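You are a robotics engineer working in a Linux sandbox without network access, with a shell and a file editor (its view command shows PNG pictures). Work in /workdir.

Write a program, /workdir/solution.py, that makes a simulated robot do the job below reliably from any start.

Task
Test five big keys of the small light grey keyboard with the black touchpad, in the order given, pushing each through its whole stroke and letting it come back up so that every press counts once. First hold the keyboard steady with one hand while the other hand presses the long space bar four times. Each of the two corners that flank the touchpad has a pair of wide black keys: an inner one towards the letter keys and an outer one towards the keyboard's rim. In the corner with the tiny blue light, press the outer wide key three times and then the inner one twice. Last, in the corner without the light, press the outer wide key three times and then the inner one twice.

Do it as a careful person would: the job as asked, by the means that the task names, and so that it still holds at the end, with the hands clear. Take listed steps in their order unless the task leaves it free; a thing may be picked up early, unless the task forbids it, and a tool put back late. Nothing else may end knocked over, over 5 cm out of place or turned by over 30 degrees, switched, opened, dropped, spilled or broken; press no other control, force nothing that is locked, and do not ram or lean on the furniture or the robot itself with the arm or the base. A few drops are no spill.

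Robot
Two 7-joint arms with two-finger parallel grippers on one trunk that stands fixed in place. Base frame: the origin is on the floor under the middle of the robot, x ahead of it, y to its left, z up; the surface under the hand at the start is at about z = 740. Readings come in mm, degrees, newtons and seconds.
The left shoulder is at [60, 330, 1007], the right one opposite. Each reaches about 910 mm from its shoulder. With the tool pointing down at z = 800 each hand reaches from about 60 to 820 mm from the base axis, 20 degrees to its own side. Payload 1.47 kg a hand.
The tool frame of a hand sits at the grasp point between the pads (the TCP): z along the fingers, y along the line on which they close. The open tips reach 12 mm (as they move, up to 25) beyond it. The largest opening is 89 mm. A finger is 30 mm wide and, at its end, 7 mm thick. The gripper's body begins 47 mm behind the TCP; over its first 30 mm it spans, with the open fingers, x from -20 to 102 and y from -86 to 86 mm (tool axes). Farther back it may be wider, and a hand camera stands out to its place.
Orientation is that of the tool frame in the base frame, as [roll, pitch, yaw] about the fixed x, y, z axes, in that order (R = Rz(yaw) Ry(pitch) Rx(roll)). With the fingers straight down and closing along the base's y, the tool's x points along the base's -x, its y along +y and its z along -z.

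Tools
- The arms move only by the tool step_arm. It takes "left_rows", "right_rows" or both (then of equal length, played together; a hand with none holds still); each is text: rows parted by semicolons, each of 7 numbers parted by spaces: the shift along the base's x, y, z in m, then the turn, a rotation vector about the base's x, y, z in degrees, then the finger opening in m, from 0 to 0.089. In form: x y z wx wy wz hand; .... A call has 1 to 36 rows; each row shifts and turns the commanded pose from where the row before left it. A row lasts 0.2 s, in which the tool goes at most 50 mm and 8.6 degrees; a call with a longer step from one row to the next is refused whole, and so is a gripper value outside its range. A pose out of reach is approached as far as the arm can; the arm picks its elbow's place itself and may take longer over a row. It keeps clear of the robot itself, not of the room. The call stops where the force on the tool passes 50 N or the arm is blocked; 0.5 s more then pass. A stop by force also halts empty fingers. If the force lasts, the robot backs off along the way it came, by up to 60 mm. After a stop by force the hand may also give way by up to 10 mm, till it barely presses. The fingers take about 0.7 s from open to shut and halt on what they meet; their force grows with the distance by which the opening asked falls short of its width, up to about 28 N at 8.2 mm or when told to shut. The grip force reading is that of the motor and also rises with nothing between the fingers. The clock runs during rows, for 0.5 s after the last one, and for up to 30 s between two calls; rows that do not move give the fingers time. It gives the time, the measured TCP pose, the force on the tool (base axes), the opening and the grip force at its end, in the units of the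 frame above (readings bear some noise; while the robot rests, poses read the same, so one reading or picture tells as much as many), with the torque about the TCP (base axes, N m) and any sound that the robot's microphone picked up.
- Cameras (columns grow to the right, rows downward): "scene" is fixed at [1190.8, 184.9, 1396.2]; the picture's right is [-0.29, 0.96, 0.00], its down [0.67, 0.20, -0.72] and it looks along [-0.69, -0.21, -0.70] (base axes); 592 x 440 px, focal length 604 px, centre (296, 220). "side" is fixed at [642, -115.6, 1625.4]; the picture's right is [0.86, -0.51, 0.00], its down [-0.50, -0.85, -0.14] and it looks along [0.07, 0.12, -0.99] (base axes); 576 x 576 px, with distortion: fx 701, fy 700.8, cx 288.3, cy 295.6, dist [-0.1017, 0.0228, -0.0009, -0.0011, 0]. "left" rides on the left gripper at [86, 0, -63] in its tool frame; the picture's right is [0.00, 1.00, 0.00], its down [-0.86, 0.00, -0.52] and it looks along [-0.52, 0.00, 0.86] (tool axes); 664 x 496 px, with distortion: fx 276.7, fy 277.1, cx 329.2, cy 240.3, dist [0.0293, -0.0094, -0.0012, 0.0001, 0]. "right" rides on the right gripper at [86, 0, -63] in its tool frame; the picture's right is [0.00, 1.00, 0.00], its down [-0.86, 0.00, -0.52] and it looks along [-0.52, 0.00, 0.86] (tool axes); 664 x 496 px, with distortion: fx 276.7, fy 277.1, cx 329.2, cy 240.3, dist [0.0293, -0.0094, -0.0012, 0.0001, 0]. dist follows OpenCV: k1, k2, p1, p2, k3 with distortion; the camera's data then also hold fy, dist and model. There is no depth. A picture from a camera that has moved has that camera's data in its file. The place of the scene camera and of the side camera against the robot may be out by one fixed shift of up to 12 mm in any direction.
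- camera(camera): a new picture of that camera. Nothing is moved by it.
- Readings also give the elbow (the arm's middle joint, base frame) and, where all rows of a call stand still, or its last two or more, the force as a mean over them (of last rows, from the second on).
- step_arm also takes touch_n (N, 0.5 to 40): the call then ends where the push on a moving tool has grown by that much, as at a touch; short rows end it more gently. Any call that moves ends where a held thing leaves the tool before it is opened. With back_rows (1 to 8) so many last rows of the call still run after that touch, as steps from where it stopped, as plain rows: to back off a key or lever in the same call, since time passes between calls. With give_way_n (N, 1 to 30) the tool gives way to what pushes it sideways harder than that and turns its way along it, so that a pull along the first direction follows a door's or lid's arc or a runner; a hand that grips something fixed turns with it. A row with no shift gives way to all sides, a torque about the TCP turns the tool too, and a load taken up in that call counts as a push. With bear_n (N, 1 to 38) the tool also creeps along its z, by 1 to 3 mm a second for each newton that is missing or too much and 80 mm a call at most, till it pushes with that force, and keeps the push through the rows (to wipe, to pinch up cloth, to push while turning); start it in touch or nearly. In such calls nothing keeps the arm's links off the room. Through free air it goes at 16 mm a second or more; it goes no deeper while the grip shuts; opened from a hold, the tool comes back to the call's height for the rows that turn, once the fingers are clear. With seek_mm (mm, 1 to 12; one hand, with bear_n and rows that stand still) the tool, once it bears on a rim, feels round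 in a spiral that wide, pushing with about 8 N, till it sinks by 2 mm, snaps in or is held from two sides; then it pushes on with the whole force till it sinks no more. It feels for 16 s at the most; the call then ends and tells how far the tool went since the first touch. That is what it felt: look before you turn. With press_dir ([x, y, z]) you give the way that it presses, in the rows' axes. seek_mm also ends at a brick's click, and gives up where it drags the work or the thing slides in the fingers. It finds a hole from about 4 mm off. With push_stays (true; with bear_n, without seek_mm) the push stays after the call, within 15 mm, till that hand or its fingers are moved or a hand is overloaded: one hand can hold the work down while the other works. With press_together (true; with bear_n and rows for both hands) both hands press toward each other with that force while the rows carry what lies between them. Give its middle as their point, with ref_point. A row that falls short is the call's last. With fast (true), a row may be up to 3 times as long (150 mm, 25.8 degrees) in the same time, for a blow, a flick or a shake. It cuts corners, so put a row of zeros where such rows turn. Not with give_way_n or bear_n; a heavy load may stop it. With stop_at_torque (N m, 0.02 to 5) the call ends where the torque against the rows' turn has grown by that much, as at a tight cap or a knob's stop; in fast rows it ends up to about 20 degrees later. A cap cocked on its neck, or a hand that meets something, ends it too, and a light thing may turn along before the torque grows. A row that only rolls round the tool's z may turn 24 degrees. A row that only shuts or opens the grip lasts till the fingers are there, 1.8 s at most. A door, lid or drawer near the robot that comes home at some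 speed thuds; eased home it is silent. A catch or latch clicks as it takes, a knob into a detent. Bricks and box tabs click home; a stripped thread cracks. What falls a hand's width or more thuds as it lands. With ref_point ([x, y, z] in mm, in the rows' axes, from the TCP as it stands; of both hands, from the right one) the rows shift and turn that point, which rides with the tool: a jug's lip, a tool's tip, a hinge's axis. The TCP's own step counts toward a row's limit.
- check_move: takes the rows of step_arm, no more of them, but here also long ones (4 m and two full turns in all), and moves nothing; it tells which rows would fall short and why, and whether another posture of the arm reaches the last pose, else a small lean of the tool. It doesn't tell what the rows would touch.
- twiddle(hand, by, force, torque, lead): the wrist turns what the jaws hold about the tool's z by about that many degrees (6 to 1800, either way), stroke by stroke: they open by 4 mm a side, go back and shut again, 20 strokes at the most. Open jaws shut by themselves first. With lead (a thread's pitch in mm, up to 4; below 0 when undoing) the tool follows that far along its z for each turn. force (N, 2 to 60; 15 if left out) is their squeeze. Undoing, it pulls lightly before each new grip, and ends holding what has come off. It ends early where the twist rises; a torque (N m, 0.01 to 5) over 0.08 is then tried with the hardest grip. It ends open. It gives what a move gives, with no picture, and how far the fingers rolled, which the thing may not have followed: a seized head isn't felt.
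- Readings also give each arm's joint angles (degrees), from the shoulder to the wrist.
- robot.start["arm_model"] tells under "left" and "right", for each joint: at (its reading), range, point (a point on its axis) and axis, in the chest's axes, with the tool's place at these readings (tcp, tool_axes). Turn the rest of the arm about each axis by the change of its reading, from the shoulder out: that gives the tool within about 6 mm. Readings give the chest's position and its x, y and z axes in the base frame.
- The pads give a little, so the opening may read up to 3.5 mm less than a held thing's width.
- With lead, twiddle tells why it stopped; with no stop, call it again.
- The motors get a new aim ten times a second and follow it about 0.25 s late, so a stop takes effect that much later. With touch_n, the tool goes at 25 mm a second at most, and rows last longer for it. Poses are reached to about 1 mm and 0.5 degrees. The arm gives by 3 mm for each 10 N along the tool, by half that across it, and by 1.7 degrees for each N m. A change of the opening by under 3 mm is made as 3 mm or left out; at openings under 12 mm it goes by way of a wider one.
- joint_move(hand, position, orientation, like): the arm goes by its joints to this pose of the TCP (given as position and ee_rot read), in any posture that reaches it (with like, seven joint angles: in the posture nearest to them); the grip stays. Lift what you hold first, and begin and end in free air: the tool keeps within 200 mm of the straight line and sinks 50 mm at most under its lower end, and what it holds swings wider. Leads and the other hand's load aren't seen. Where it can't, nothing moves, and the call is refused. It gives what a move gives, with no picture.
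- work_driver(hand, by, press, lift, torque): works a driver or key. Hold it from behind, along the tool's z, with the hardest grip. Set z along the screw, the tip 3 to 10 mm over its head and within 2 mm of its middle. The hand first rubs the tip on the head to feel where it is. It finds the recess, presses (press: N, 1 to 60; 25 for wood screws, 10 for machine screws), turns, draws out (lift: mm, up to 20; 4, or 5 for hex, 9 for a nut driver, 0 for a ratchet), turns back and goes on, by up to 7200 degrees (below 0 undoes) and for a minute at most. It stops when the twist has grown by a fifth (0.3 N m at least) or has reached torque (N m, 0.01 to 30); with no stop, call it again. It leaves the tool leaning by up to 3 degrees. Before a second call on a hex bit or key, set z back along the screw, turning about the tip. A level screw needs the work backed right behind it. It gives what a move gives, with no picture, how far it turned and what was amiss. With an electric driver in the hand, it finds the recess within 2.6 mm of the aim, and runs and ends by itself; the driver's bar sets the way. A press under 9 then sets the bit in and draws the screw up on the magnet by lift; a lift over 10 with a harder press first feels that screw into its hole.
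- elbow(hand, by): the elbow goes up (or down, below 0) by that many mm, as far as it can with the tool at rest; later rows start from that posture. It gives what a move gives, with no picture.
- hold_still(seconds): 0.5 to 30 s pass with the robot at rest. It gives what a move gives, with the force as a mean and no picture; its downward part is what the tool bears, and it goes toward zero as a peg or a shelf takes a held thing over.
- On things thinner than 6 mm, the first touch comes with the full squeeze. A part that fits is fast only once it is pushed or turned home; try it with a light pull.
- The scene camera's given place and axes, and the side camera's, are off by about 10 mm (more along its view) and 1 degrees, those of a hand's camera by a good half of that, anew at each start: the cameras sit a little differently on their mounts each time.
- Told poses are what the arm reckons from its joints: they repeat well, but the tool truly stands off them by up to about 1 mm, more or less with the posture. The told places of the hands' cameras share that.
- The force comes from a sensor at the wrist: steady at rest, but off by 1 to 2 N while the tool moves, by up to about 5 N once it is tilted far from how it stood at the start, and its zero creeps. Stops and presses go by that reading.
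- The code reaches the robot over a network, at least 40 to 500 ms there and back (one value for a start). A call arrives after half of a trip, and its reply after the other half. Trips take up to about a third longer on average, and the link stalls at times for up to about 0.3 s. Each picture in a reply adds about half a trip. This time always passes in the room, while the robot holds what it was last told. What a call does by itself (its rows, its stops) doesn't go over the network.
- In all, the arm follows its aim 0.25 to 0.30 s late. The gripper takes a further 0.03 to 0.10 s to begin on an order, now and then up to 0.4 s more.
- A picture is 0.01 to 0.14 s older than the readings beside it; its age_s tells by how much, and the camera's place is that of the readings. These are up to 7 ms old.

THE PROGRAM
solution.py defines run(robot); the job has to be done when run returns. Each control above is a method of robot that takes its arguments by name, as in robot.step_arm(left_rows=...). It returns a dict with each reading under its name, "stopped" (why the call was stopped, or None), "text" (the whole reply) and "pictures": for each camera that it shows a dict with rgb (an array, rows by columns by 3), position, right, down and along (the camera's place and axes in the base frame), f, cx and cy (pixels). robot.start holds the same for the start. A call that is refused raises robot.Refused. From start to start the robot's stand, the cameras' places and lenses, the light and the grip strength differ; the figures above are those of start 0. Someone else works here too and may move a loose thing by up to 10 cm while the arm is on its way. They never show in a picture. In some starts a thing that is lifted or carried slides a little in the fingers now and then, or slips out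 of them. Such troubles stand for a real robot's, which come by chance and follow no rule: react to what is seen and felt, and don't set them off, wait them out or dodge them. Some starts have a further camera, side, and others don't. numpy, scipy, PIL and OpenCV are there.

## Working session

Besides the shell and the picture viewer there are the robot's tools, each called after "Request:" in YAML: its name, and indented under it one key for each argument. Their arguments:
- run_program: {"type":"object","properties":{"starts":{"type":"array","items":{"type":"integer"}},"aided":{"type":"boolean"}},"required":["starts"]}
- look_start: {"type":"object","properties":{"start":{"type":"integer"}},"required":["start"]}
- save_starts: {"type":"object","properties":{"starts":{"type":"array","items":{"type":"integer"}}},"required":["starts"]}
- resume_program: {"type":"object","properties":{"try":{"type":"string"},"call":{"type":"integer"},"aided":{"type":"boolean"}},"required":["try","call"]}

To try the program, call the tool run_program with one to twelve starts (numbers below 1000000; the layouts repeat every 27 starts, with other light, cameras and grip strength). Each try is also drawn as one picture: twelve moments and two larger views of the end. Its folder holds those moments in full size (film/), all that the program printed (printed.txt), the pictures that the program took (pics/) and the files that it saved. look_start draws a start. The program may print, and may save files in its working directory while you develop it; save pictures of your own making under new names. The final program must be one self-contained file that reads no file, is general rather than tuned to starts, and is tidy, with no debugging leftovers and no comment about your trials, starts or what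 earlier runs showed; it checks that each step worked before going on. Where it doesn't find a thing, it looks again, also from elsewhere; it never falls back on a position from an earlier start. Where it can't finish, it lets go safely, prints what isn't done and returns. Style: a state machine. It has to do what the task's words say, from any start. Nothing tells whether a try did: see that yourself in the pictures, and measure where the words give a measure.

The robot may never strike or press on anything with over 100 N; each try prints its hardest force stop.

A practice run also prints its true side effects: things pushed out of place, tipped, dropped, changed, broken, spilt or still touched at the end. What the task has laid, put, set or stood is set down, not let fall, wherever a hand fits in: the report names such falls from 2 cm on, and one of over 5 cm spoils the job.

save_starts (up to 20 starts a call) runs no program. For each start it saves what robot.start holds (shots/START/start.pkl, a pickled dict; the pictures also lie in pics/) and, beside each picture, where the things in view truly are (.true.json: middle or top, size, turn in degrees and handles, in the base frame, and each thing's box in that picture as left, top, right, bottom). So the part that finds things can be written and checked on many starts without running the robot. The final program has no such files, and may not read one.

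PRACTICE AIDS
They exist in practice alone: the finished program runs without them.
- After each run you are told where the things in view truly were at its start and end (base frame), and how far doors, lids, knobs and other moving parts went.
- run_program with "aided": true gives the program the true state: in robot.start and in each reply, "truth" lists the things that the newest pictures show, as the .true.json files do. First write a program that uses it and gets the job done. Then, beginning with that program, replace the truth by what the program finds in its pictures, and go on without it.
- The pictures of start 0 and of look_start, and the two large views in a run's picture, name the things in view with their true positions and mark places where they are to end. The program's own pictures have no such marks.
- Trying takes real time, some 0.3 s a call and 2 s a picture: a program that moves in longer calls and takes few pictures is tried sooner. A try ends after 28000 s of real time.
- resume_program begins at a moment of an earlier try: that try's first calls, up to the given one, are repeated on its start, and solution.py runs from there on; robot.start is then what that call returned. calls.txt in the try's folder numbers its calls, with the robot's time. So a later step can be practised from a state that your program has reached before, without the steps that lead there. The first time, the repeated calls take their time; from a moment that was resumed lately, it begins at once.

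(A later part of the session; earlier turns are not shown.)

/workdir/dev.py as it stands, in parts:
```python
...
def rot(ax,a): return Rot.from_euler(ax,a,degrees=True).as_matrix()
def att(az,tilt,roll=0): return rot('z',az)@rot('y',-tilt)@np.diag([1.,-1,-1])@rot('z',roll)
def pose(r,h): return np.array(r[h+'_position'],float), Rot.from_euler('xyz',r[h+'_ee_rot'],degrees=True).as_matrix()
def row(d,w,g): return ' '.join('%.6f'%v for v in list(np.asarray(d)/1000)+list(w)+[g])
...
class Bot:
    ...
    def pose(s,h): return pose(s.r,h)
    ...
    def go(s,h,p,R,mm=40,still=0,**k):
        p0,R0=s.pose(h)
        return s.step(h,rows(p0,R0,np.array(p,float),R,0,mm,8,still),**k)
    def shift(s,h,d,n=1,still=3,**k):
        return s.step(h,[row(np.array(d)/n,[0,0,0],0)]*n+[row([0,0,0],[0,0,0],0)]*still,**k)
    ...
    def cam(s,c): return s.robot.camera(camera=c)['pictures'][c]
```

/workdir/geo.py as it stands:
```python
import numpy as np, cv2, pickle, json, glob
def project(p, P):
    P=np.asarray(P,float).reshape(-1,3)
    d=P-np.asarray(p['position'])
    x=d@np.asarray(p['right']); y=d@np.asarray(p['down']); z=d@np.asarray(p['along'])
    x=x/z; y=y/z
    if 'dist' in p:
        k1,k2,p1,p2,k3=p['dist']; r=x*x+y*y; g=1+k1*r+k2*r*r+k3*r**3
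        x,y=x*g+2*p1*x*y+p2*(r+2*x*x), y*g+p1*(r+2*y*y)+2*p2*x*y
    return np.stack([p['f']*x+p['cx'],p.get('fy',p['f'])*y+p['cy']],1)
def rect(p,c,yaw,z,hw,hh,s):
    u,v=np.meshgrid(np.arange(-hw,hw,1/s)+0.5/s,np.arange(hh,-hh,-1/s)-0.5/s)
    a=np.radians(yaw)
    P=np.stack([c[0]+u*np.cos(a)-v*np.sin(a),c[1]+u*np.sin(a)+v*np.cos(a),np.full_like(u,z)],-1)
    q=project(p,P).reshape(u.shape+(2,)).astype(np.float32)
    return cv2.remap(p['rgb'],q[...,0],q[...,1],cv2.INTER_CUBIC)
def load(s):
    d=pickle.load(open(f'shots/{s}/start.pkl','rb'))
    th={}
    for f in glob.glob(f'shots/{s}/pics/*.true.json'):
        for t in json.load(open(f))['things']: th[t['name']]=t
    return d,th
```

Request:
run_program:
  starts: [0]

```text
start 0: the program ran to its end; ended at 336 s after 172 calls; force stops 0; side effects: none; picture: runs/004_start0/film.png
truly, at the start (base frame, mm): mini keyboard middle [804.0, -47.0, 746.0], turned -124.0 degrees; space key middle [772.0, -26.0, 754.0], slid to -0.0 (shut 0.0, open 1.0); play key middle [859.0, -24.0, 754.0], slid to -0.0 (shut 0.0, open 1.0); stop key middle [845.0, -18.0, 754.0], slid to -0.0 (shut 0.0, open 1.0); copy key middle [803.0, -107.0, 754.0], slid to -0.0 (shut 0.0, open 1.0); mute key middle [792.0, -96.0, 754.0], slid to -0.0 (shut 0.0, open 1.0); memory stick middle [615.0, -382.0, 775.0], turned -90.0 degrees; usb hub middle [615.0, -410.0, 749.0], turned -90.0 degrees; reversing camera lead middle [733.0, -127.0, 744.0]; up arrow key middle [746.0, -82.0, 754.0], slid to -0.0 (shut 0.0, open 1.0); slash key middle [754.0, -88.0, 754.0], slid to -0.0 (shut 0.0, open 1.0); touch screen middle [791.0, -333.0, 765.0], turned -94.0 degrees; close bracket key middle [762.0, -93.0,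 754.0], slid to -0.0 (shut 0.0, open 1.0); enter key middle [745.0, -66.0, 754.0], slid to -0.0 (shut 0.0, open 1.0); forward arrow key middle [752.0, -73.0, 754.0], slid to -0.0 (shut 0.0, open 1.0); equals key middle [770.0, -98.0, 754.0], slid to -0.0 (shut 0.0, open 1.0)
truly, at the end (base frame, mm): mini keyboard middle [804.0, -47.0, 746.0], turned -124.0 degrees; space key middle [772.0, -26.0, 754.0], slid to -0.0 (shut 0.0, open 1.0); play key middle [859.0, -24.0, 754.0], slid to -0.0 (shut 0.0, open 1.0); stop key middle [845.0, -18.0, 754.0], slid to -0.0 (shut 0.0, open 1.0); copy key middle [803.0, -107.0, 754.0], slid to -0.0 (shut 0.0, open 1.0); mute key middle [792.0, -96.0, 754.0], slid to -0.0 (shut 0.0, open 1.0); reversing camera lead middle [733.0, -127.0, 744.0]; memory stick middle [615.0, -382.0, 775.0], turned -90.0 degrees; up arrow key middle [746.0, -82.0, 754.0], slid to -0.0 (shut 0.0, open 1.0); slash key middle [754.0, -88.0, 754.0], slid to -0.0 (shut 0.0, open 1.0); usb hub middle [615.0, -410.0, 749.0], turned -90.0 degrees; close bracket key middle [762.0, -93.0, 754.0], slid to -0.0 (shut 0.0, open 1.0); enter key middle [745.0, -66.0, 754.0], slid to -0.0 (shut 0.0, open 1.0); forward arrow key middle [752.0, -73.0, 754.0], slid to -0.0 (shut 0.0, open 1.0); equals key middle [770.0, -98.0, 754.0], slid to -0.0 (shut 0.0, open 1.0); quote key middle [760.0, -78.0, 754.0], slid to -0.0 (shut 0.0, open 1.0)
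truly, parts that move: space key slides from 0 (shut) to 1 (open) mm: -0 at the start, -0 to -0 on the way, -0 at the end; play key slides from 0 (shut) to 1 (open) mm: -0 at the start, -0 to -0 on the way, -0 at the end; stop key slides from 0 (shut) to 1 (open) mm: -0 at the start, -0 to -0 on the way, -0 at the end; copy key slides from 0 (shut) to 1 (open) mm: -0 at the start, -0 to -0 on the way, -0 at the end; mute key slides from 0 (shut) to 1 (open) mm: -0 at the start, -0 to -0 on the way, -0 at the end; up arrow key slides from 0 (shut) to 1 (open) mm: -0 at the start, -0 to -0 on the way, -0 at the end; slash key slides from 0 (shut) to 1 (open) mm: -0 at the start, -0 to -0 on the way, -0 at the end; close bracket key slides from 0 (shut) to 1 (open) mm: -0 at the start, -0 to -0 on the way, -0 at the end
  776. ] [ 0.53 -0.61 -0.84] [-47.6, 39.8, 57.3, 132.5, -142.3, 29.6, 92.0]
  ! ["stopped in row 18 (right hand): the force on the tool changed by as much as was asked; the commanded pose now lies on the row's line, as far along as the tool got"]
    [ 570.5 -199.4  767.9] [ 0.12 -0.01  0.6 ] [-0.01  0.08  0.02]
    [ 570.5 -199.4  767.9] [-0.2  -0.28  3.02] [-0.03  0.06  0.  ]
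    [ 570.5 -199.4  767.9] [-0.08 -0.27  3.08] [-0.03  0.07  0.01]
    [ 570.4 -199.4  767.8] [0.8  0.28 4.4 ] [-0.01  0.02  0.01]
    [ 570.5 -199.4  767.8] [-1.62 -1.06  7.59] [-0.08  0.06 -0.02]
tilt 45 -45 target [ 570.   -200.    774.97] at [ 570.2 -199.   774.5] [ 0.54 -0.64 -0.58] [-43.1, 36.7, 53.1, 131.4, -143.9, 26.7, 77.2]
  ! ["stopped in row 19 (right hand): the force on the tool changed by as much as was asked; the commanded pose now lies on the row's line, as far along as the tool got"]
    [ 570.1 -199.5  766.6] [0.11 0.23 0.25] [-0.01  0.02 -0.02]
    [ 570.1 -199.5  766.6] [-0.26  0.03  2.52] [-0.04 -0.01 -0.04]
    [ 570.1 -199.5  766.6] [-0.13  0.06  2.6 ] [-0.06  0.01 -0.05]
    [ 570.1 -199.4  766.5] [-1.01 -0.39  4.94] [-0.07  0.04 -0.04]
    [ 570.1 -199.4  766.5] [-1.76 -0.75  7.16] [-0.08  0.01 -0.04]
tilt -10 0 target [ 570.   -200.    772.41] at [ 570.5 -200.8  772.4] [ 0.43 -0.57  0.53] [-28.0, 46.4, 50.4, 101.7, -38.1, 62.4, 28.2]
  ! ["stopped in row 14 (right hand): the force on the tool changed by as much as was asked; the commanded pose now lies on the row's line, as far along as the tool got"]
    [ 570.2 -201.   766.3] [-0.07  0.16  0.17] [-0.02  0.    0.  ]
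    [ 570.2 -201.   766.3] [-0.9  -0.25  2.36] [-0.02 -0.02  0.  ]
    [ 570.2 -201.   766.3] [-0.87 -0.23  2.57] [-0.02 -0.02  0.  ]
    [ 570.2 -201.   766.3] [-1.96 -0.77  4.76] [-0.03 -0.01  0.  ]
    [ 570.2 -201.   766.3] [-3.02 -1.2   6.88] [-0.03  0.03 -0.01]
tilt -20 0 target [ 570.   -200.    774.02] at [ 569.4 -200.2  774.9] [ 0.3  -0.36  0.72] [-21.6, 51.6, 47.5, 89.4, -33.1, 76.2, 24.6]
  ! ["stopped in row 16 (right hand): the force on the tool changed by as much as was asked; the commanded pose now lies on the row's line, as far along as the tool got"]
    [ 570.2 -199.9  767.4] [-0.15 -0.13  0.45] [ 0.01 -0.05  0.  ]
    [ 569.8 -199.9  767.4] [0.83 0.15 2.39] [ 0.02 -0.07  0.  ]
    [ 569.8 -199.9  767.4] [ 0.08 -0.11  3.37] [ 0.03 -0.1   0.  ]
    [ 569.8 -199.9  767.4] [-0.84 -0.55  5.47] [-0.03 -0.04  0.02]
    [ 569.8 -199.9  767.4] [-1.8  -1.02  7.58] [-0.05 -0.04  0.01]
```

```bash
cd /workdir; head -64 runs/004_start0/printed.txt | cut -c1-170; python3 - <<'E'
import pickle, numpy as np
np.set_printoptions(precision=2,suppress=True,linewidth=160)
log=pickle.load(open('runs/004_start0/log.pkl','rb'))
for t,r,rec in log:
    p,R,F,T=rec[1]
    n=R.T@np.array([0,0,-1.])
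    print(t,r,n,'h=%.2f'%(p[2]-740), 'box pred %.2f'%(abs(n[0])*16+abs(n[1])*6+n[2]*24), [round(x[0][2],1) for x in rec],[round(x[2][2],1) for x in rec])
E
```

```text
tilt 0 0 target [ 570. -200.  770.] at [ 570.8 -200.9  770.2] [ 0.38 -0.25 -0.13] [-25.4, 36.2, 42.3, 113.6, -35.0, 43.5, 27.5]
  ! ["stopped in row 13 (right hand): the force on the tool changed by as much as was asked; the commanded pose now lies on the row's line, as far along as the tool got"]
    [ 570.7 -200.8  764.1] [-0.36 -0.09  0.91] [ 0.02 -0.01  0.  ]
    [ 570.7 -200.8  764. ] [-0.83 -0.36  2.7 ] [0.   0.01 0.01]
    [ 570.7 -200.8  764. ] [-0.85 -0.39  2.96] [0.01 0.01 0.  ]
    [ 570.7 -200.8  764. ] [-1.86 -0.81  5.08] [-0.01  0.05  0.01]
    [ 570.7 -200.8  764. ] [-2.81 -1.21  7.18] [-0.05  0.08 -0.01]
tilt 10 0 target [ 570.   -200.    772.41] at [ 569.7 -198.8  772.9] [ 0.2  -0.19 -0.37] [-25.3, 30.6, 39.0, 122.6, -40.7, 28.5, 33.4]
  ! ["stopped in row 15 (right hand): the force on the tool changed by as much as was asked; the commanded pose now lies on the row's line, as far along as the tool got"]
    [ 569.5 -199.4  766.4] [0.23 0.03 0.28] [-0.01  0.06 -0.01]
    [ 569.5 -199.4  766.3] [-0.44 -0.23  2.47] [-0.04  0.1  -0.02]
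    [ 569.5 -199.4  766.3] [-0.42 -0.23  2.64] [-0.02  0.09 -0.01]
    [ 569.5 -199.4  766.3] [-1.36 -0.65  4.8 ] [-0.07  0.13 -0.02]
    [ 569.5 -199.4  766.3] [-2.27 -1.02  6.91] [-0.05  0.19 -0.01]
tilt 20 0 target [ 570.   -200.    774.02] at [ 570.1 -199.4  773.3] [ 0.13 -0.45 -0.51] [-18.1, 26.2, 27.8, 128.8, -54.9, 12.9, 47.3]
  ! ["stopped in row 16 (right hand): the force on the tool changed by as much as was asked; the commanded pose now lies on the row's line, as far along as the tool got"]
    [ 570.2 -200.3  767.6] [0.14 0.22 0.4 ] [-0.06  0.06  0.  ]
    [ 570.2 -200.3  767.6] [-0.36 -0.08  2.37] [-0.05  0.09 -0.01]
    [ 570.2 -200.3  767.6] [-0.29 -0.09  2.63] [-0.06  0.1  -0.01]
    [ 570.2 -200.3  767.6] [-1.26 -0.46  4.8 ] [-0.06  0.09 -0.01]
    [ 570.2 -200.3  767.6] [-2.14 -0.85  6.89] [-0.1   0.15 -0.02]
tilt 30 0 target [ 570.   -200.    774.78] at [ 570.6 -201.2  774. ] [ 0.48 -0.44 -0.94] [-2.3, 25.2, 7.7, 125.4, -99.5, 0.3, 92.9]
  ! ["stopped in row 13 (right hand): the force on the tool changed by as much as was asked; the commanded pose now lies on the row's line, as far along as the tool got"]
    [ 570.7 -201.1  768.3] [-0.14  0.36  0.65] [-0.02  0.03 -0.01]
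    [ 570.7 -201.1  768.3] [-0.57  0.03  2.78] [-0.04  0.04 -0.02]
    [ 570.7 -201.1  768.3] [-0.52  0.06  2.94] [-0.02  0.02 -0.02]
    [ 570.7 -201.1  768.3] [-1.21 -0.27  5.11] [-0.04  0.02 -0.01]
    [ 570.6 -201.1  768.2] [-1.84 -0.54  7.19] [-0.03  0.08 -0.01]
tilt 40 0 target [ 570.   -200.    774.67] at [ 570.  -200.2  775. ] [ 0.34 -0.77 -0.92] [-16.8, 26.4, 26.8, 125.5, -143.0, 12.0, 134.2]
  ! ["stopped in row 17 (right hand): the force on the tool changed by as much as was asked; the commanded pose now lies on the row's line, as far along as the tool got"]
    [ 570.1 -200.5  767.8] [-0.05  0.57 -0.13] [-0.04 -0.01 -0.05]
    [ 570.2 -200.5  767.8] [-0.33  0.48  2.22] [-0.03 -0.04 -0.02]
    [ 570.2 -200.5  767.8] [-0.25  0.53  2.34] [-0.04 -0.02 -0.04]
    [ 570.2 -200.4  767.8] [-0.95  0.04  4.75] [-0.03  0.02 -0.01]
    [ 570.2 -200.4  767.8] [-1.68 -0.22  6.83] [-0.05  0.04 -0.04]
tilt 50 0 target [ 570.   -200.    773.68] at [ 569.9 -199.8  773.5] [ 0.56 -0.46 -1.24] [-24.7, 27.4, 36.8, 132.5, -159.4, 27.9, 148.6]
  ! ["stopped in row 16 (right hand): the force on the tool changed by as much as was asked; the commanded pose now lies on the row's line, as far along as the tool got"]
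    [ 570.  -200.   766.7] [ 0.02 -0.4   0.63] [0.02 0.04 0.04]
    [ 570.1 -200.   766.6] [-0.38 -0.52  2.87] [0.03 0.02 0.05]
    [ 570.1 -200.   766.6] [-0.27 -0.5   2.99] [0.03 0.02 0.05]
    [ 570.1 -200.   766.6] [-1.34 -0.86  5.24] [0.01 0.02 0.03]
    [ 570.1 -200.   766.6] [-2.26 -1.2   7.37] [0.03 0.05 0.05]
tilt 60 0 target [ 570.   -200.    771.86] at [ 569.1 -200.1  772.6] [ 0.69 -0.44 -1.4 ] [-27.1, 29.3, 39.5, 138.6, -168.2, 43.6, 154.9]
  ! ["stopped in row 20 (right hand): the force on the tool changed by as much as was asked; the commanded pose now lies on the row's line, as far along as the tool got"]
    [ 570.  -200.5  764.6] [-0.37 -0.35  0.17] [ 0.04 -0.04  0.03]
    [ 570.1 -200.5  764.6] [-0.69 -0.54  2.35] [ 0.04 -0.03  0.04]
    [ 570.1 -200.5  764.6] [-0.61 -0.52  2.45] [ 0.04 -0.07  0.04]
    [ 570.1 -200.5  764.5] [-1.8  -0.91  4.74] [ 0.03 -0.07  0.03]
    [ 570.  -200.5  764.5] [-2.8  -1.23  6.85] [ 0.03 -0.05  0.01]
tilt 45 0 target [ 570.   -200.    774.28] at [ 570.  -199.4  774.6] [ 0.5  -0.87 -1.22] [-24.2, 27.6, 35.4, 129.0, -151.2, 20.0, 140.2]
  ! ["stopped in row 16 (right hand): the force on the tool changed by as much as was asked; the commanded pose now lies on the row's line, as far along as the tool got"]
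    [ 569.9 -199.5  767.4] [0.06 0.45 1.65] [-0.04  0.   -0.02]
    [ 569.9 -199.5  767.4] [0.18 0.51 1.83] [-0.04  0.   -0.03]
    [ 569.8 -199.4  767.4] [-0.16  0.27  3.1 ] [-0.04 -0.02 -0.02]
    [ 569.8 -199.4  767.4] [-0.97 -0.03  5.22] [-0.05  0.01 -0.03]
    [ 569.8 -199.4  767.4] [-1.78 -0.33  7.32] [-0.05  0.02 -0.02]
tilt 45 10 target [ 570.   -200.    775.09] at [ 569.6 -199.8  775.1] [ 0.27 -0.72 -0.97] [-28.1, 28.6, 39.1, 129.7, -149.8, 21.4, 147.1]
  ! ["stopped in row 17 (right hand): the force on the tool changed by as much as was asked; the commanded pose now lies on the row's line, as far along as the tool got"]
    [ 569.8 -200.5  767.7] [0.13 0.02 0.18] [ 0.   -0.01 -0.01]
    [ 569.9 -200.5  767.7] [-0.23 -0.24  2.48] [-0.01 -0.01 -0.01]
    [ 569.9 -200.5  767.7] [-0.12 -0.22  2.62] [-0.01 -0.04 -0.02]
    [ 569.8 -200.5  767.7] [-1.   -0.52  4.77] [-0.02 -0.02 -0.01]
    [ 569.8 -200.5  767.6] [-1.79 -0.82  6.95] [-0.05 -0.02 -0.03]
tilt 45 25 target [ 570.   -200.    775.61] at [ 570.3 -200.5  775.6] [ 0.36 -0.66 -0.95] [-37.3, 32.6, 47.6, 130.7, -146.7, 24.1, 154.2]
0 0 [0. 0. 1.] h=24.00 box pred 24.01 [np.float64(764.1), np.float64(764.0), np.float64(764.0), np.float64(764.0), np.float64(764.0)] [np.float64(0.9), np.float64(2.7), np.float64(3.0), np.float64(5.1), np.float64(7.2)]
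10 0 [-0.17  0.    0.99] h=26.30 box pred 26.39 [np.float64(766.4), np.float64(766.3), np.float64(766.3), np.float64(766.3), np.float64(766.3)] [np.float64(0.3), np.float64(2.5), np.float64(2.6), np.float64(4.8), np.float64(6.9)]
20 0 [-0.34 -0.01  0.94] h=27.60 box pred 28.05 [np.float64(767.6), np.float64(767.6), np.float64(767.6), np.float64(767.6), np.float64(767.6)] [np.float64(0.4), np.float64(2.4), np.float64(2.6), np.float64(4.8), np.float64(6.9)]
30 0 [-0.5  -0.    0.87] h=28.30 box pred 28.80 [np.float64(768.3), np.float64(768.3), np.float64(768.3), np.float64(768.3), np.float64(768.2)] [np.float64(0.6), np.float64(2.8), np.float64(2.9), np.float64(5.1), np.float64(7.2)]
40 0 [-0.64  0.    0.77] h=27.80 box pred 28.68 [np.float64(767.8), np.float64(767.8), np.float64(767.8), np.float64(767.8), np.float64(767.8)] [np.float64(-0.1), np.float64(2.2), np.float64(2.3), np.float64(4.8), np.float64(6.8)]
50 0 [-0.77 -0.    0.64] h=26.60 box pred 27.61 [np.float64(766.7), np.float64(766.6), np.float64(766.6), np.float64(766.6), np.float64(766.6)] [np.float64(0.6), np.float64(2.9), np.float64(3.0), np.float64(5.2), np.float64(7.4)]
60 0 [-0.87 -0.    0.5 ] h=24.60 box pred 25.85 [np.float64(764.6), np.float64(764.6), np.float64(764.6), np.float64(764.5), np.float64(764.5)] [np.float64(0.2), np.float64(2.3), np.float64(2.4), np.float64(4.7), np.float64(6.8)]
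45 0 [-0.71  0.    0.71] h=27.40 box pred 28.30 [np.float64(767.4), np.float64(767.4), np.float64(767.4), np.float64(767.4), np.float64(767.4)] [np.float64(1.6), np.float64(1.8), np.float64(3.1), np.float64(5.2), np.float64(7.3)]
45 10 [-0.7   0.12  0.71] h=27.70 box pred 28.83 [np.float64(767.7), np.float64(767.7), np.float64(767.7), np.float64(767.7), np.float64(767.6)] [np.float64(0.2), np.float64(2.5), np.float64(2.6), np.float64(4.8), np.float64(7.0)]
45 25 [-0.64  0.3   0.7 ] h=27.60 box pred 28.99 [np.float64(767.6), np.float64(767.6), np.float64(767.6), np.float64(767.5), np.float64(767.5)] [np.float64(0.2), np.float64(2.6), np.float64(2.8), np.float64(5.2), np.float64(7.4)]
45 45 [-0.5   0.5   0.71] h=26.80 box pred 27.98 [np.float64(766.9), np.float64(766.8), np.float64(766.8), np.float64(766.8), np.float64(766.8)] [np.float64(0.5), np.float64(2.9), np.float64(3.0), np.float64(5.2), np.float64(7.4)]
30 90 [-0.01  0.5   0.86] h=22.90 box pred 23.84 [np.float64(763.0), np.float64(762.9), np.float64(762.9), np.float64(762.9), np.float64(762.8)] [np.float64(0.2), np.float64(2.6), np.float64(2.8), np.float64(4.9), np.float64(6.9)]
15 90 [0.   0.26 0.97] h=24.10 box pred 24.73 [np.float64(764.2), np.float64(764.1), np.float64(764.1), np.float64(764.1), np.float64(764.1)] [np.float64(0.4), np.float64(2.2), np.float64(2.4), np.float64(4.5), np.float64(6.6)]
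30 45 [-0.35  0.36  0.87] h=27.60 box pred 28.55 [np.float64(767.7), np.float64(767.6), np.float64(767.6), np.float64(767.6), np.float64(767.6)] [np.float64(0.2), np.float64(2.4), np.float64(2.6), np.float64(4.8), np.float64(6.8)]
45 -10 [-0.7  -0.12  0.7 ] h=27.60 box pred 28.81 [np.float64(767.6), np.float64(767.6), np.float64(767.6), np.float64(767.5), np.float64(767.5)] [np.float64(1.5), np.float64(2.7), np.float64(3.1), np.float64(5.3), np.float64(7.6)]
45 -25 [-0.64 -0.3   0.71] h=27.90 box pred 29.00 [np.float64(767.9), np.float64(767.9), np.float64(767.9), np.float64(767.8), np.float64(767.8)] [np.float64(0.6), np.float64(3.0), np.float64(3.1), np.float64(4.4), np.float64(7.6)]
45 -45 [-0.5  -0.5   0.71] h=26.60 box pred 28.00 [np.float64(766.6), np.float64(766.6), np.float64(766.6), np.float64(766.5), np.float64(766.5)] [np.float64(0.2), np.float64(2.5), np.float64(2.6), np.float64(4.9), np.float64(7.2)]
-10 0 [ 0.17 -0.    0.98] h=26.30 box pred 26.42 [np.float64(766.3), np.float64(766.3), np.float64(766.3), np.float64(766.3), np.float64(766.3)] [np.float64(0.2), np.float64(2.4), np.float64(2.6), np.float64(4.8), np.float64(6.9)]
-20 0 [0.34 0.   0.94] h=27.40 box pred 28.01 [np.float64(767.4), np.float64(767.4), np.float64(767.4), np.float64(767.4), np.float64(767.4)] [np.float64(0.4), np.float64(2.4), np.float64(3.4), np.float64(5.5), np.float64(7.6)]
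```

```bash
cd /workdir; cat >> dev.py <<'E'
TIP=np.array([-14.7,0,24.])
def kb_truth(r):
    t=r['truth']
    if isinstance(t,dict): t=t.get('things',t)
    k=[x for x in t if x['name']=='mini keyboard'][0]
    return np.array(k['centre'][:2]+[0.]),k['yaw']
def kbpt(c,yaw,u,v,z): return c+rot('z',yaw)@np.array([u,v,z])
E
cat > solution.py <<'E'
import sys; sys.path.insert(0,'/workdir')
from dev import *
def run(robot):
    b=Bot(robot); log=[]
    c,yaw=kb_truth(robot.start)
    b.r=robot.step_arm(left_rows=';'.join([row([0,0,0],[0,0,180/22],0)]*22),right_rows=';'.join([row([0,0,0],[0,0,-180/22],0)]*22))
    def tipgo(h,P,R,**k):
        r=b.go(h,P-R@TIP,R,still=2,**k); print(h,'want',P-R@TIP,'got',b.pose(h)[0],r[h+'_joint angles']); return r
    def look(h):
        p=b.cam(h); log.append((h,b.pose(h),p))
    tipgo('right',np.array([520,-300,880.]),att(20,45))
    h='left'
    for (u,v,z,az,t,ro) in [(0,-40,850,-34,40,0),(0,-45,800,-34,35,0),(0,-45,800,-70,45,0),(0,-45,800,5,45,0),(0,-45,820,-34,60,0),(0,-45,810,-34,45,40),(0,-45,810,-34,45,-40),(0,-38,770,-34,50,0)]:
        tipgo(h,kbpt(c,yaw,u,v,z),att(az,t,ro)); look(h)
    R=att(yaw+90,50)
    for name,u,v in [('space',0,-38),('play',-50,33),('copy',50,33)]:
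        P=kbpt(c,yaw,u,v,770); tipgo(h,P,R,mm=20); look(h)
    tipgo(h,kbpt(c,yaw,0,-38,790),R)
    P=kbpt(c,yaw,0,-38,759); tipgo(h,P,R,mm=10); look(h)
    b.shift(h,[0,0,0],still=4); F0=b.F(h)
    for i in range(14):
        b.shift(h,[0,0,-0.5],still=4); p,RR=b.pose(h); print(p+RR@TIP,b.F(h)-F0)
        if (b.F(h)-F0)[2]>8: break
    b.shift(h,[0,0,40],n=4)
    pickle.dump(log,open('log.pkl','wb'))
E
```

```text
(no output)
```

Request:
run_program:
  starts: [0]
  aided: true

```text
start 0: the program ran to its end; ended at 69 s after 43 calls; force stops 0; side effects: none; picture: runs/005_start0/film.png
truly, at the start (base frame, mm): mini keyboard middle [804.0, -47.0, 746.0], turned -124.0 degrees; space key middle [772.0, -26.0, 754.0], slid to -0.0 (shut 0.0, open 1.0); play key middle [859.0, -24.0, 754.0], slid to -0.0 (shut 0.0, open 1.0); stop key middle [845.0, -18.0, 754.0], slid to -0.0 (shut 0.0, open 1.0); copy key middle [803.0, -107.0, 754.0], slid to -0.0 (shut 0.0, open 1.0); mute key middle [792.0, -96.0, 754.0], slid to -0.0 (shut 0.0, open 1.0); memory stick middle [615.0, -382.0, 775.0], turned -90.0 degrees; usb hub middle [615.0, -410.0, 749.0], turned -90.0 degrees; reversing camera lead middle [733.0, -127.0, 744.0]; up arrow key middle [746.0, -82.0, 754.0], slid to -0.0 (shut 0.0, open 1.0); slash key middle [754.0, -88.0, 754.0], slid to -0.0 (shut 0.0, open 1.0); touch screen middle [791.0, -333.0, 765.0], turned -94.0 degrees; close bracket key middle [762.0, -93.0, 754.0], slid to -0.0 (shut 0.0, open 1.0); enter key middle [745.0, -66.0, 754.0], slid to -0.0 (shut 0.0, open 1.0); forward arrow key middle [752.0, -73.0, 754.0], slid to -0.0 (shut 0.0, open 1.0); equals key middle [770.0, -98.0, 754.0], slid to -0.0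 (shut 0.0, open 1.0)
truly, at the end (base frame, mm): mini keyboard middle [804.0, -47.0, 746.0], turned -124.0 degrees; space key middle [772.0, -26.0, 754.0], slid to -0.0 (shut 0.0, open 1.0); play key middle [859.0, -24.0, 754.0], slid to -0.0 (shut 0.0, open 1.0); stop key middle [845.0, -18.0, 754.0], slid to -0.0 (shut 0.0, open 1.0); copy key middle [803.0, -107.0, 754.0], slid to -0.0 (shut 0.0, open 1.0); mute key middle [792.0, -96.0, 754.0], slid to -0.0 (shut 0.0, open 1.0); letter n key middle [784.0, -27.0, 754.0], slid to -0.0 (shut 0.0, open 1.0); letter m key middle [777.0, -36.0, 754.0], slid to -0.0 (shut 0.0, open 1.0); letter b key middle [790.0, -17.0, 754.0], slid to -0.0 (shut 0.0, open 1.0); comma key middle [771.0, -45.0, 754.0], slid to -0.0 (shut 0.0, open 1.0); letter h key middle [792.0, -32.0, 754.0], slid to -0.0 (shut 0.0, open 1.0); fn key middle [788.0, -3.0, 754.0], slid to -0.0 (shut 0.0, open 1.0); letter j key middle [785.0, -41.0, 754.0], slid to -0.0 (shut 0.0, open 1.0); del key middle [757.0, -49.0, 754.0], slid to -0.0 (shut 0.0, open 1.0); letter g key middle [798.0, -23.0, 754.0], slid to -0.0 (shut 0.0, open 1.0); letter v key middle [796.0, -8.0, 754.0], slid to -0.0 (shut 0.0, open 1.0)
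truly, parts that move: space key slides from 0 (shut) to 1 (open) mm: -0 at the start, -0 to 0.8 on the way, -0 at the end; play key slides from 0 (shut) to 1 (open) mm: -0 at the start, -0 to -0 on the way, -0 at the end; stop key slides from 0 (shut) to 1 (open) mm: -0 at the start, -0 to -0 on the way, -0 at the end; copy key slides from 0 (shut) to 1 (open) mm: -0 at the start, -0 to -0 on the way, -0 at the end; mute key slides from 0 (shut) to 1 (open) mm: -0 at the start, -0 to -0 on the way, -0 at the end; up arrow key slides from 0 (shut) to 1 (open) mm: -0 at the start, -0 to -0 on the way, -0 at the end; slash key slides from 0 (shut) to 1 (open) mm: -0 at the start, -0 to -0 on the way, -0 at the end; close bracket key slides from 0 (shut) to 1 (open) mm: -0 at the start, -0 to -0 on the way, -0 at the end
right want [ 513.82 -302.25  907.37] got [ 513.4 -302.5  907.3] [-14.9, -11.0, 22.3, 148.4, 103.9, 12.4, -110.6]
left want [767.38 -22.3  877.83] got [767.2 -22.6 877.7] [42.4, 51.4, -22.2, 74.6, 50.3, 21.9, -41.4]
left want [765.26 -20.87 828.09] got [764.1 -20.7 828.1] [41.6, 56.7, -22.3, 71.5, 48.2, 24.4, -38.5]
left want [764.44 -15.66 827.37] got [765.4 -15.5 827.9] [18.5, 58.7, 2.4, 63.1, 53.8, 40.0, -88.1]
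left want [760.14 -22.41 827.37] got [760.3 -22.6 826.9] [67.5, 75.0, -59.3, 72.9, 48.6, 23.0, 21.4]
left want [755.56 -14.32 844.73] got [754.9 -14.6 845.6] [3.8, 57.9, 33.8, 91.6, 13.9, -24.3, -42.1]
left want [753.94 -24.63 834.93] got [753.9 -24.4 833.4] [19.1, 51.3, 10.5, 85.7, 4.1, -1.0, -55.8]
left want [764.51  -8.97 834.93] got [765.6  -9.3 836.5] [24.6, 51.5, 5.0, 81.6, 38.4, 2.9, -5.7]
left want [765.09 -20.75 796.69] got [764.2 -21.2 796.7] [15.8, 59.0, 17.7, 82.6, 18.1, -10.1, -34.9]
left want [765.09 -20.75 796.69] got [765.6 -20.5 796.1] [15.4, 59.3, 18.1, 82.4, 17.7, -10.2, -35.2]
left want [851.91 -19.   796.69] got [851.7 -19.1 796.5] [19.7, 78.6, 10.5, 42.8, 14.6, 10.5, -30.2]
left want [ 795.99 -101.91  796.69] got [ 796.4 -101.6  797. ] [30.4, 73.3, 2.1, 53.1, 16.2, 3.8, -19.8]
left want [765.09 -20.75 816.69] got [765.  -21.2 816.5] [15.8, 56.3, 16.5, 83.9, 14.1, -8.5, -29.8]
left want [765.09 -20.75 785.69] got [764.8 -21.  785.6] [15.4, 60.7, 17.4, 82.2, 12.8, -11.2, -30.5]
[772.39 -25.97 759.13] [-0.03 -0.05  0.03]
[772.49 -25.77 758.23] [-0.13 -0.15  0.21]
[772.49 -25.77 758.23] [-0.17 -0.17  0.2 ]
[772.49 -25.97 757.23] [ 0.09 -0.02  0.06]
[772.49 -25.97 757.23] [ 0.12 -0.04  0.05]
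[772.49 -25.97 756.23] [ 0.01 -0.06  0.23]
[772.49 -25.97 756.13] [ 0.04 -0.08  0.25]
[772.42 -25.69 755.24] [-0.05 -0.12  0.42]
[772.42 -25.69 755.24] [-0.03 -0.21  0.45]
[772.55 -25.66 754.94] [-0.14 -0.05  1.75]
[772.55 -25.66 754.74] [ 0.16 -0.11  2.65]
[772.55 -25.66 754.74] [ 0.18 -0.14  2.71]
  ! ['heard: click']
[772.69 -25.98 754.26] [-0.47  0.13  3.74]
[772.69 -25.98 754.16] [-0.62  0.23  3.96]
```

```bash
cd /workdir; python3 - <<'E'
import cv2, numpy as np, pickle
log=pickle.load(open('runs/005_start0/log.pkl','rb'))
ims=[p['rgb'][::-1,::-1,::-1] for _,_,p in log]
cv2.imwrite('v/z.png',np.vstack([np.hstack(ims[i:i+3]) for i in range(0,12,3)]))
E
```

```text
(no output)
```

View /workdir/v/z.png

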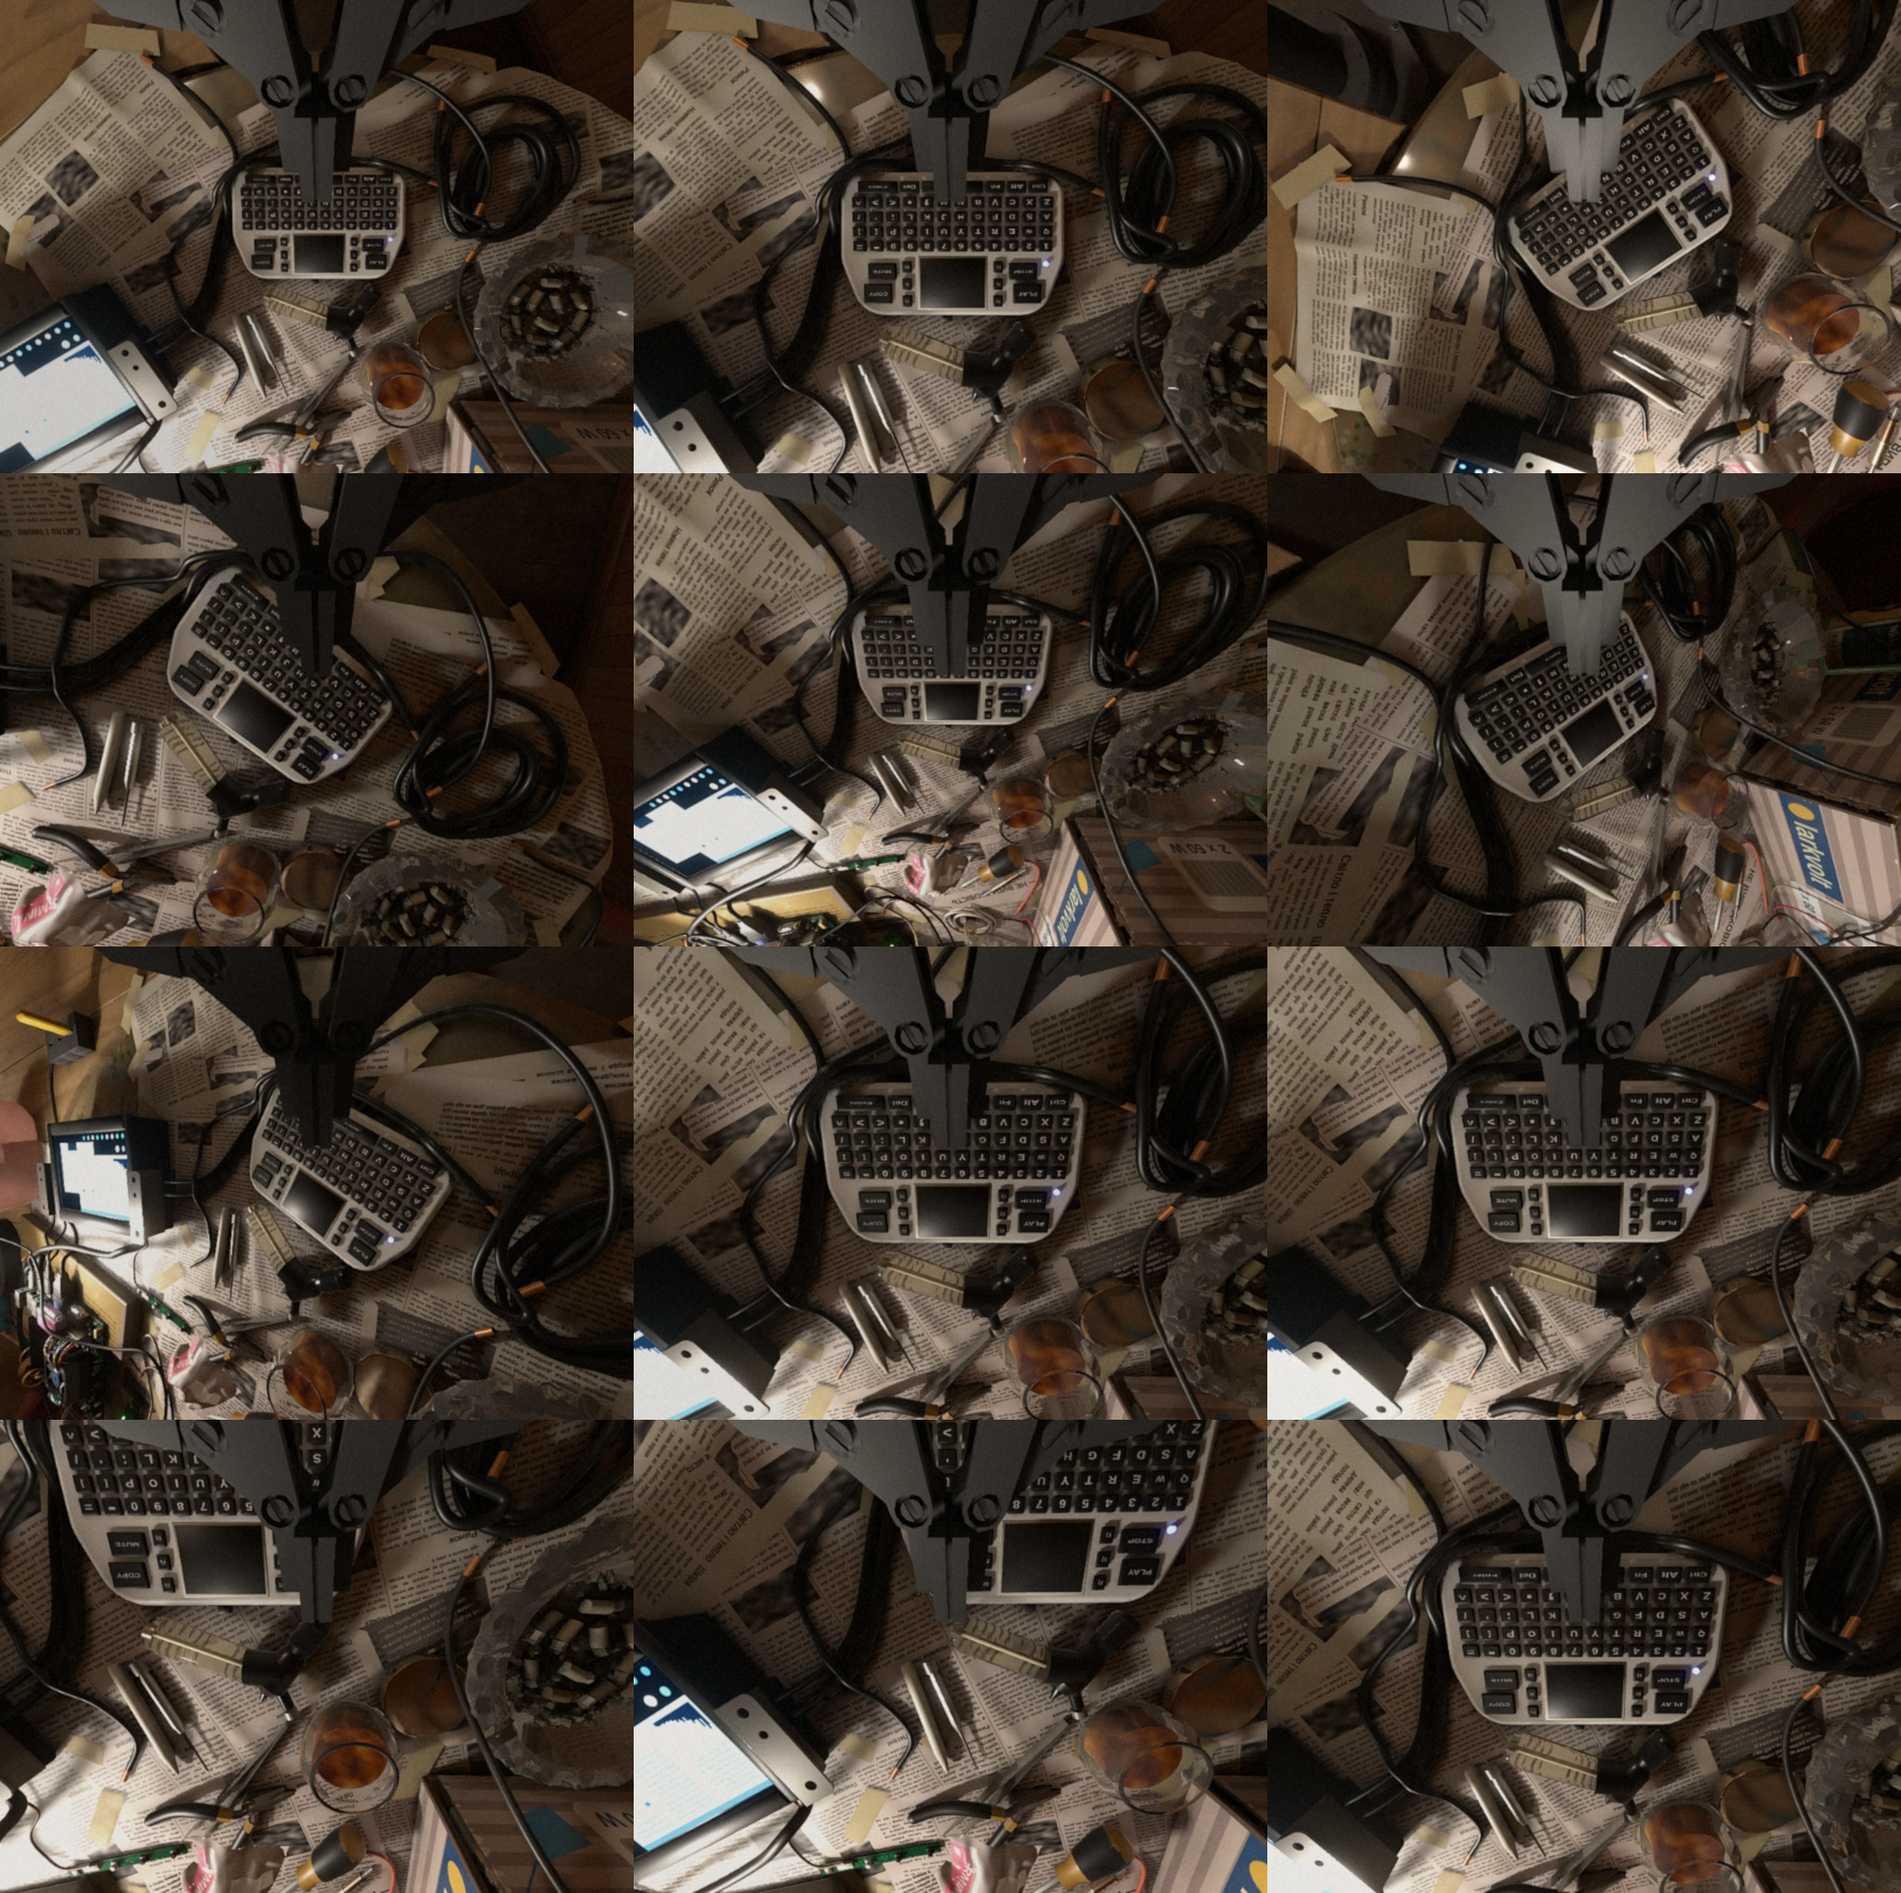

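```bash
cd /workdir; cat > model1.py <<'E'
from geo import *
from scipy.optimize import least_squares
from scipy.spatial.transform import Rotation as Rot
log=pickle.load(open('runs/005_start0/log.pkl','rb'))
KEYS=[(-61.6+11.2*i,0.3-9.6*j,8.6,7) for i in range(12) for j in range(4)]
KEYS+=[(0,-38.3,39,7),(48.7,-38.3,25,7),(28,-38.3,12,7),(-28,-38.3,11,7),(-42,-38.3,11,7),(-56,-38.3,11,7),(0,25.5,45,34)]
for s in (-1,1): KEYS+=[(s*50,32.7,18,13),(s*47,17.6,18,10.5)]+[(s*31,v,6,8) for v in (14.5,26,37.5)]
S=4;HW,HH=90,60
def templ():
    t=np.ones((2*HH*S*4,2*HW*S*4),np.float32)
    for u,v,w,h in KEYS:
        t[int(round((HH-v-h/2)*S*4)):int(round((HH-v+h/2)*S*4)),int(round((HW+u-w/2)*S*4)):int(round((HW+u+w/2)*S*4))]=0
    return cv2.resize(t,None,fx=.25,fy=.25,interpolation=cv2.INTER_AREA)
T=templ()
def prep(im):
    g=np.log(im.astype(np.float32).mean(2)+15)
    return cv2.GaussianBlur(g,(0,0),2)-cv2.GaussianBlur(g,(0,0),24)
Tp=cv2.GaussianBlur(T,(0,0),3); Tp=Tp-cv2.GaussianBlur(Tp,(0,0),24)
out=[]
for i in (1,2,3,8,9,10):
    p=log[i][2]
    im=rect(p,[804,-47],-124,755,HW,HH,S)
    g=prep(im)
    r=cv2.matchTemplate(g,Tp[15*S:-15*S,22*S:-22*S],cv2.TM_CCOEFF_NORMED); _,m,_,l=cv2.minMaxLoc(r)
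    W=np.array([[1,0,l[0]-22*S],[0,1,l[1]-15*S],[0,0,1]],np.float32)
    mask=np.zeros(g.shape,np.uint8); mask[12*S:-12*S,18*S:-18*S]=1
    cc,W=cv2.findTransformECC(Tp,g,W,cv2.MOTION_HOMOGRAPHY,(3,100,1e-6),mask,5)
    print(i,m,l,cc)
    out.append(cv2.warpPerspective(im,W,im.shape[1::-1],flags=cv2.INTER_CUBIC|cv2.WARP_INVERSE_MAP))
o=np.median(out[:4],0)
o=(255*(o/255)**0.6).astype(np.uint8)
o=cv2.resize(o,None,fx=2.5,fy=2.5,interpolation=cv2.INTER_CUBIC)[:,:,::-1].copy()
for u,v,w,h in KEYS: cv2.rectangle(o,(int((HW+u-w/2)*10),int((HH-v-h/2)*10)),(int((HW+u+w/2)*10),int((HH-v+h/2)*10)),(0,255,0),1)
for u in range(-80,81,10): cv2.putText(o,str(u),((HW+u)*10-10,20),0,.5,(0,255,255)); cv2.line(o,((HW+u)*10,25),((HW+u)*10,60),(0,255,255))
for v in range(-50,51,10): cv2.putText(o,str(v),(5,(HH-v)*10),0,.5,(0,255,255)); cv2.line(o,(30,(HH-v)*10),(70,(HH-v)*10),(0,255,255))
cv2.imwrite('v/z.png',o)
E
python3 model1.py
```

```text
1 0.618958592414856 (89, 62) 0.6132730364781819
2 0.6063719391822815 (88, 63) 0.5966200527467242
3 0.567383348941803 (88, 63) 0.562089164712028
8 0.5481898188591003 (89, 64) 0.543108339363217
9 0.35303351283073425 (88, 58) 0.4195888589575206
10 0.32606127858161926 (91, 63) 0.38051271005856613
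```

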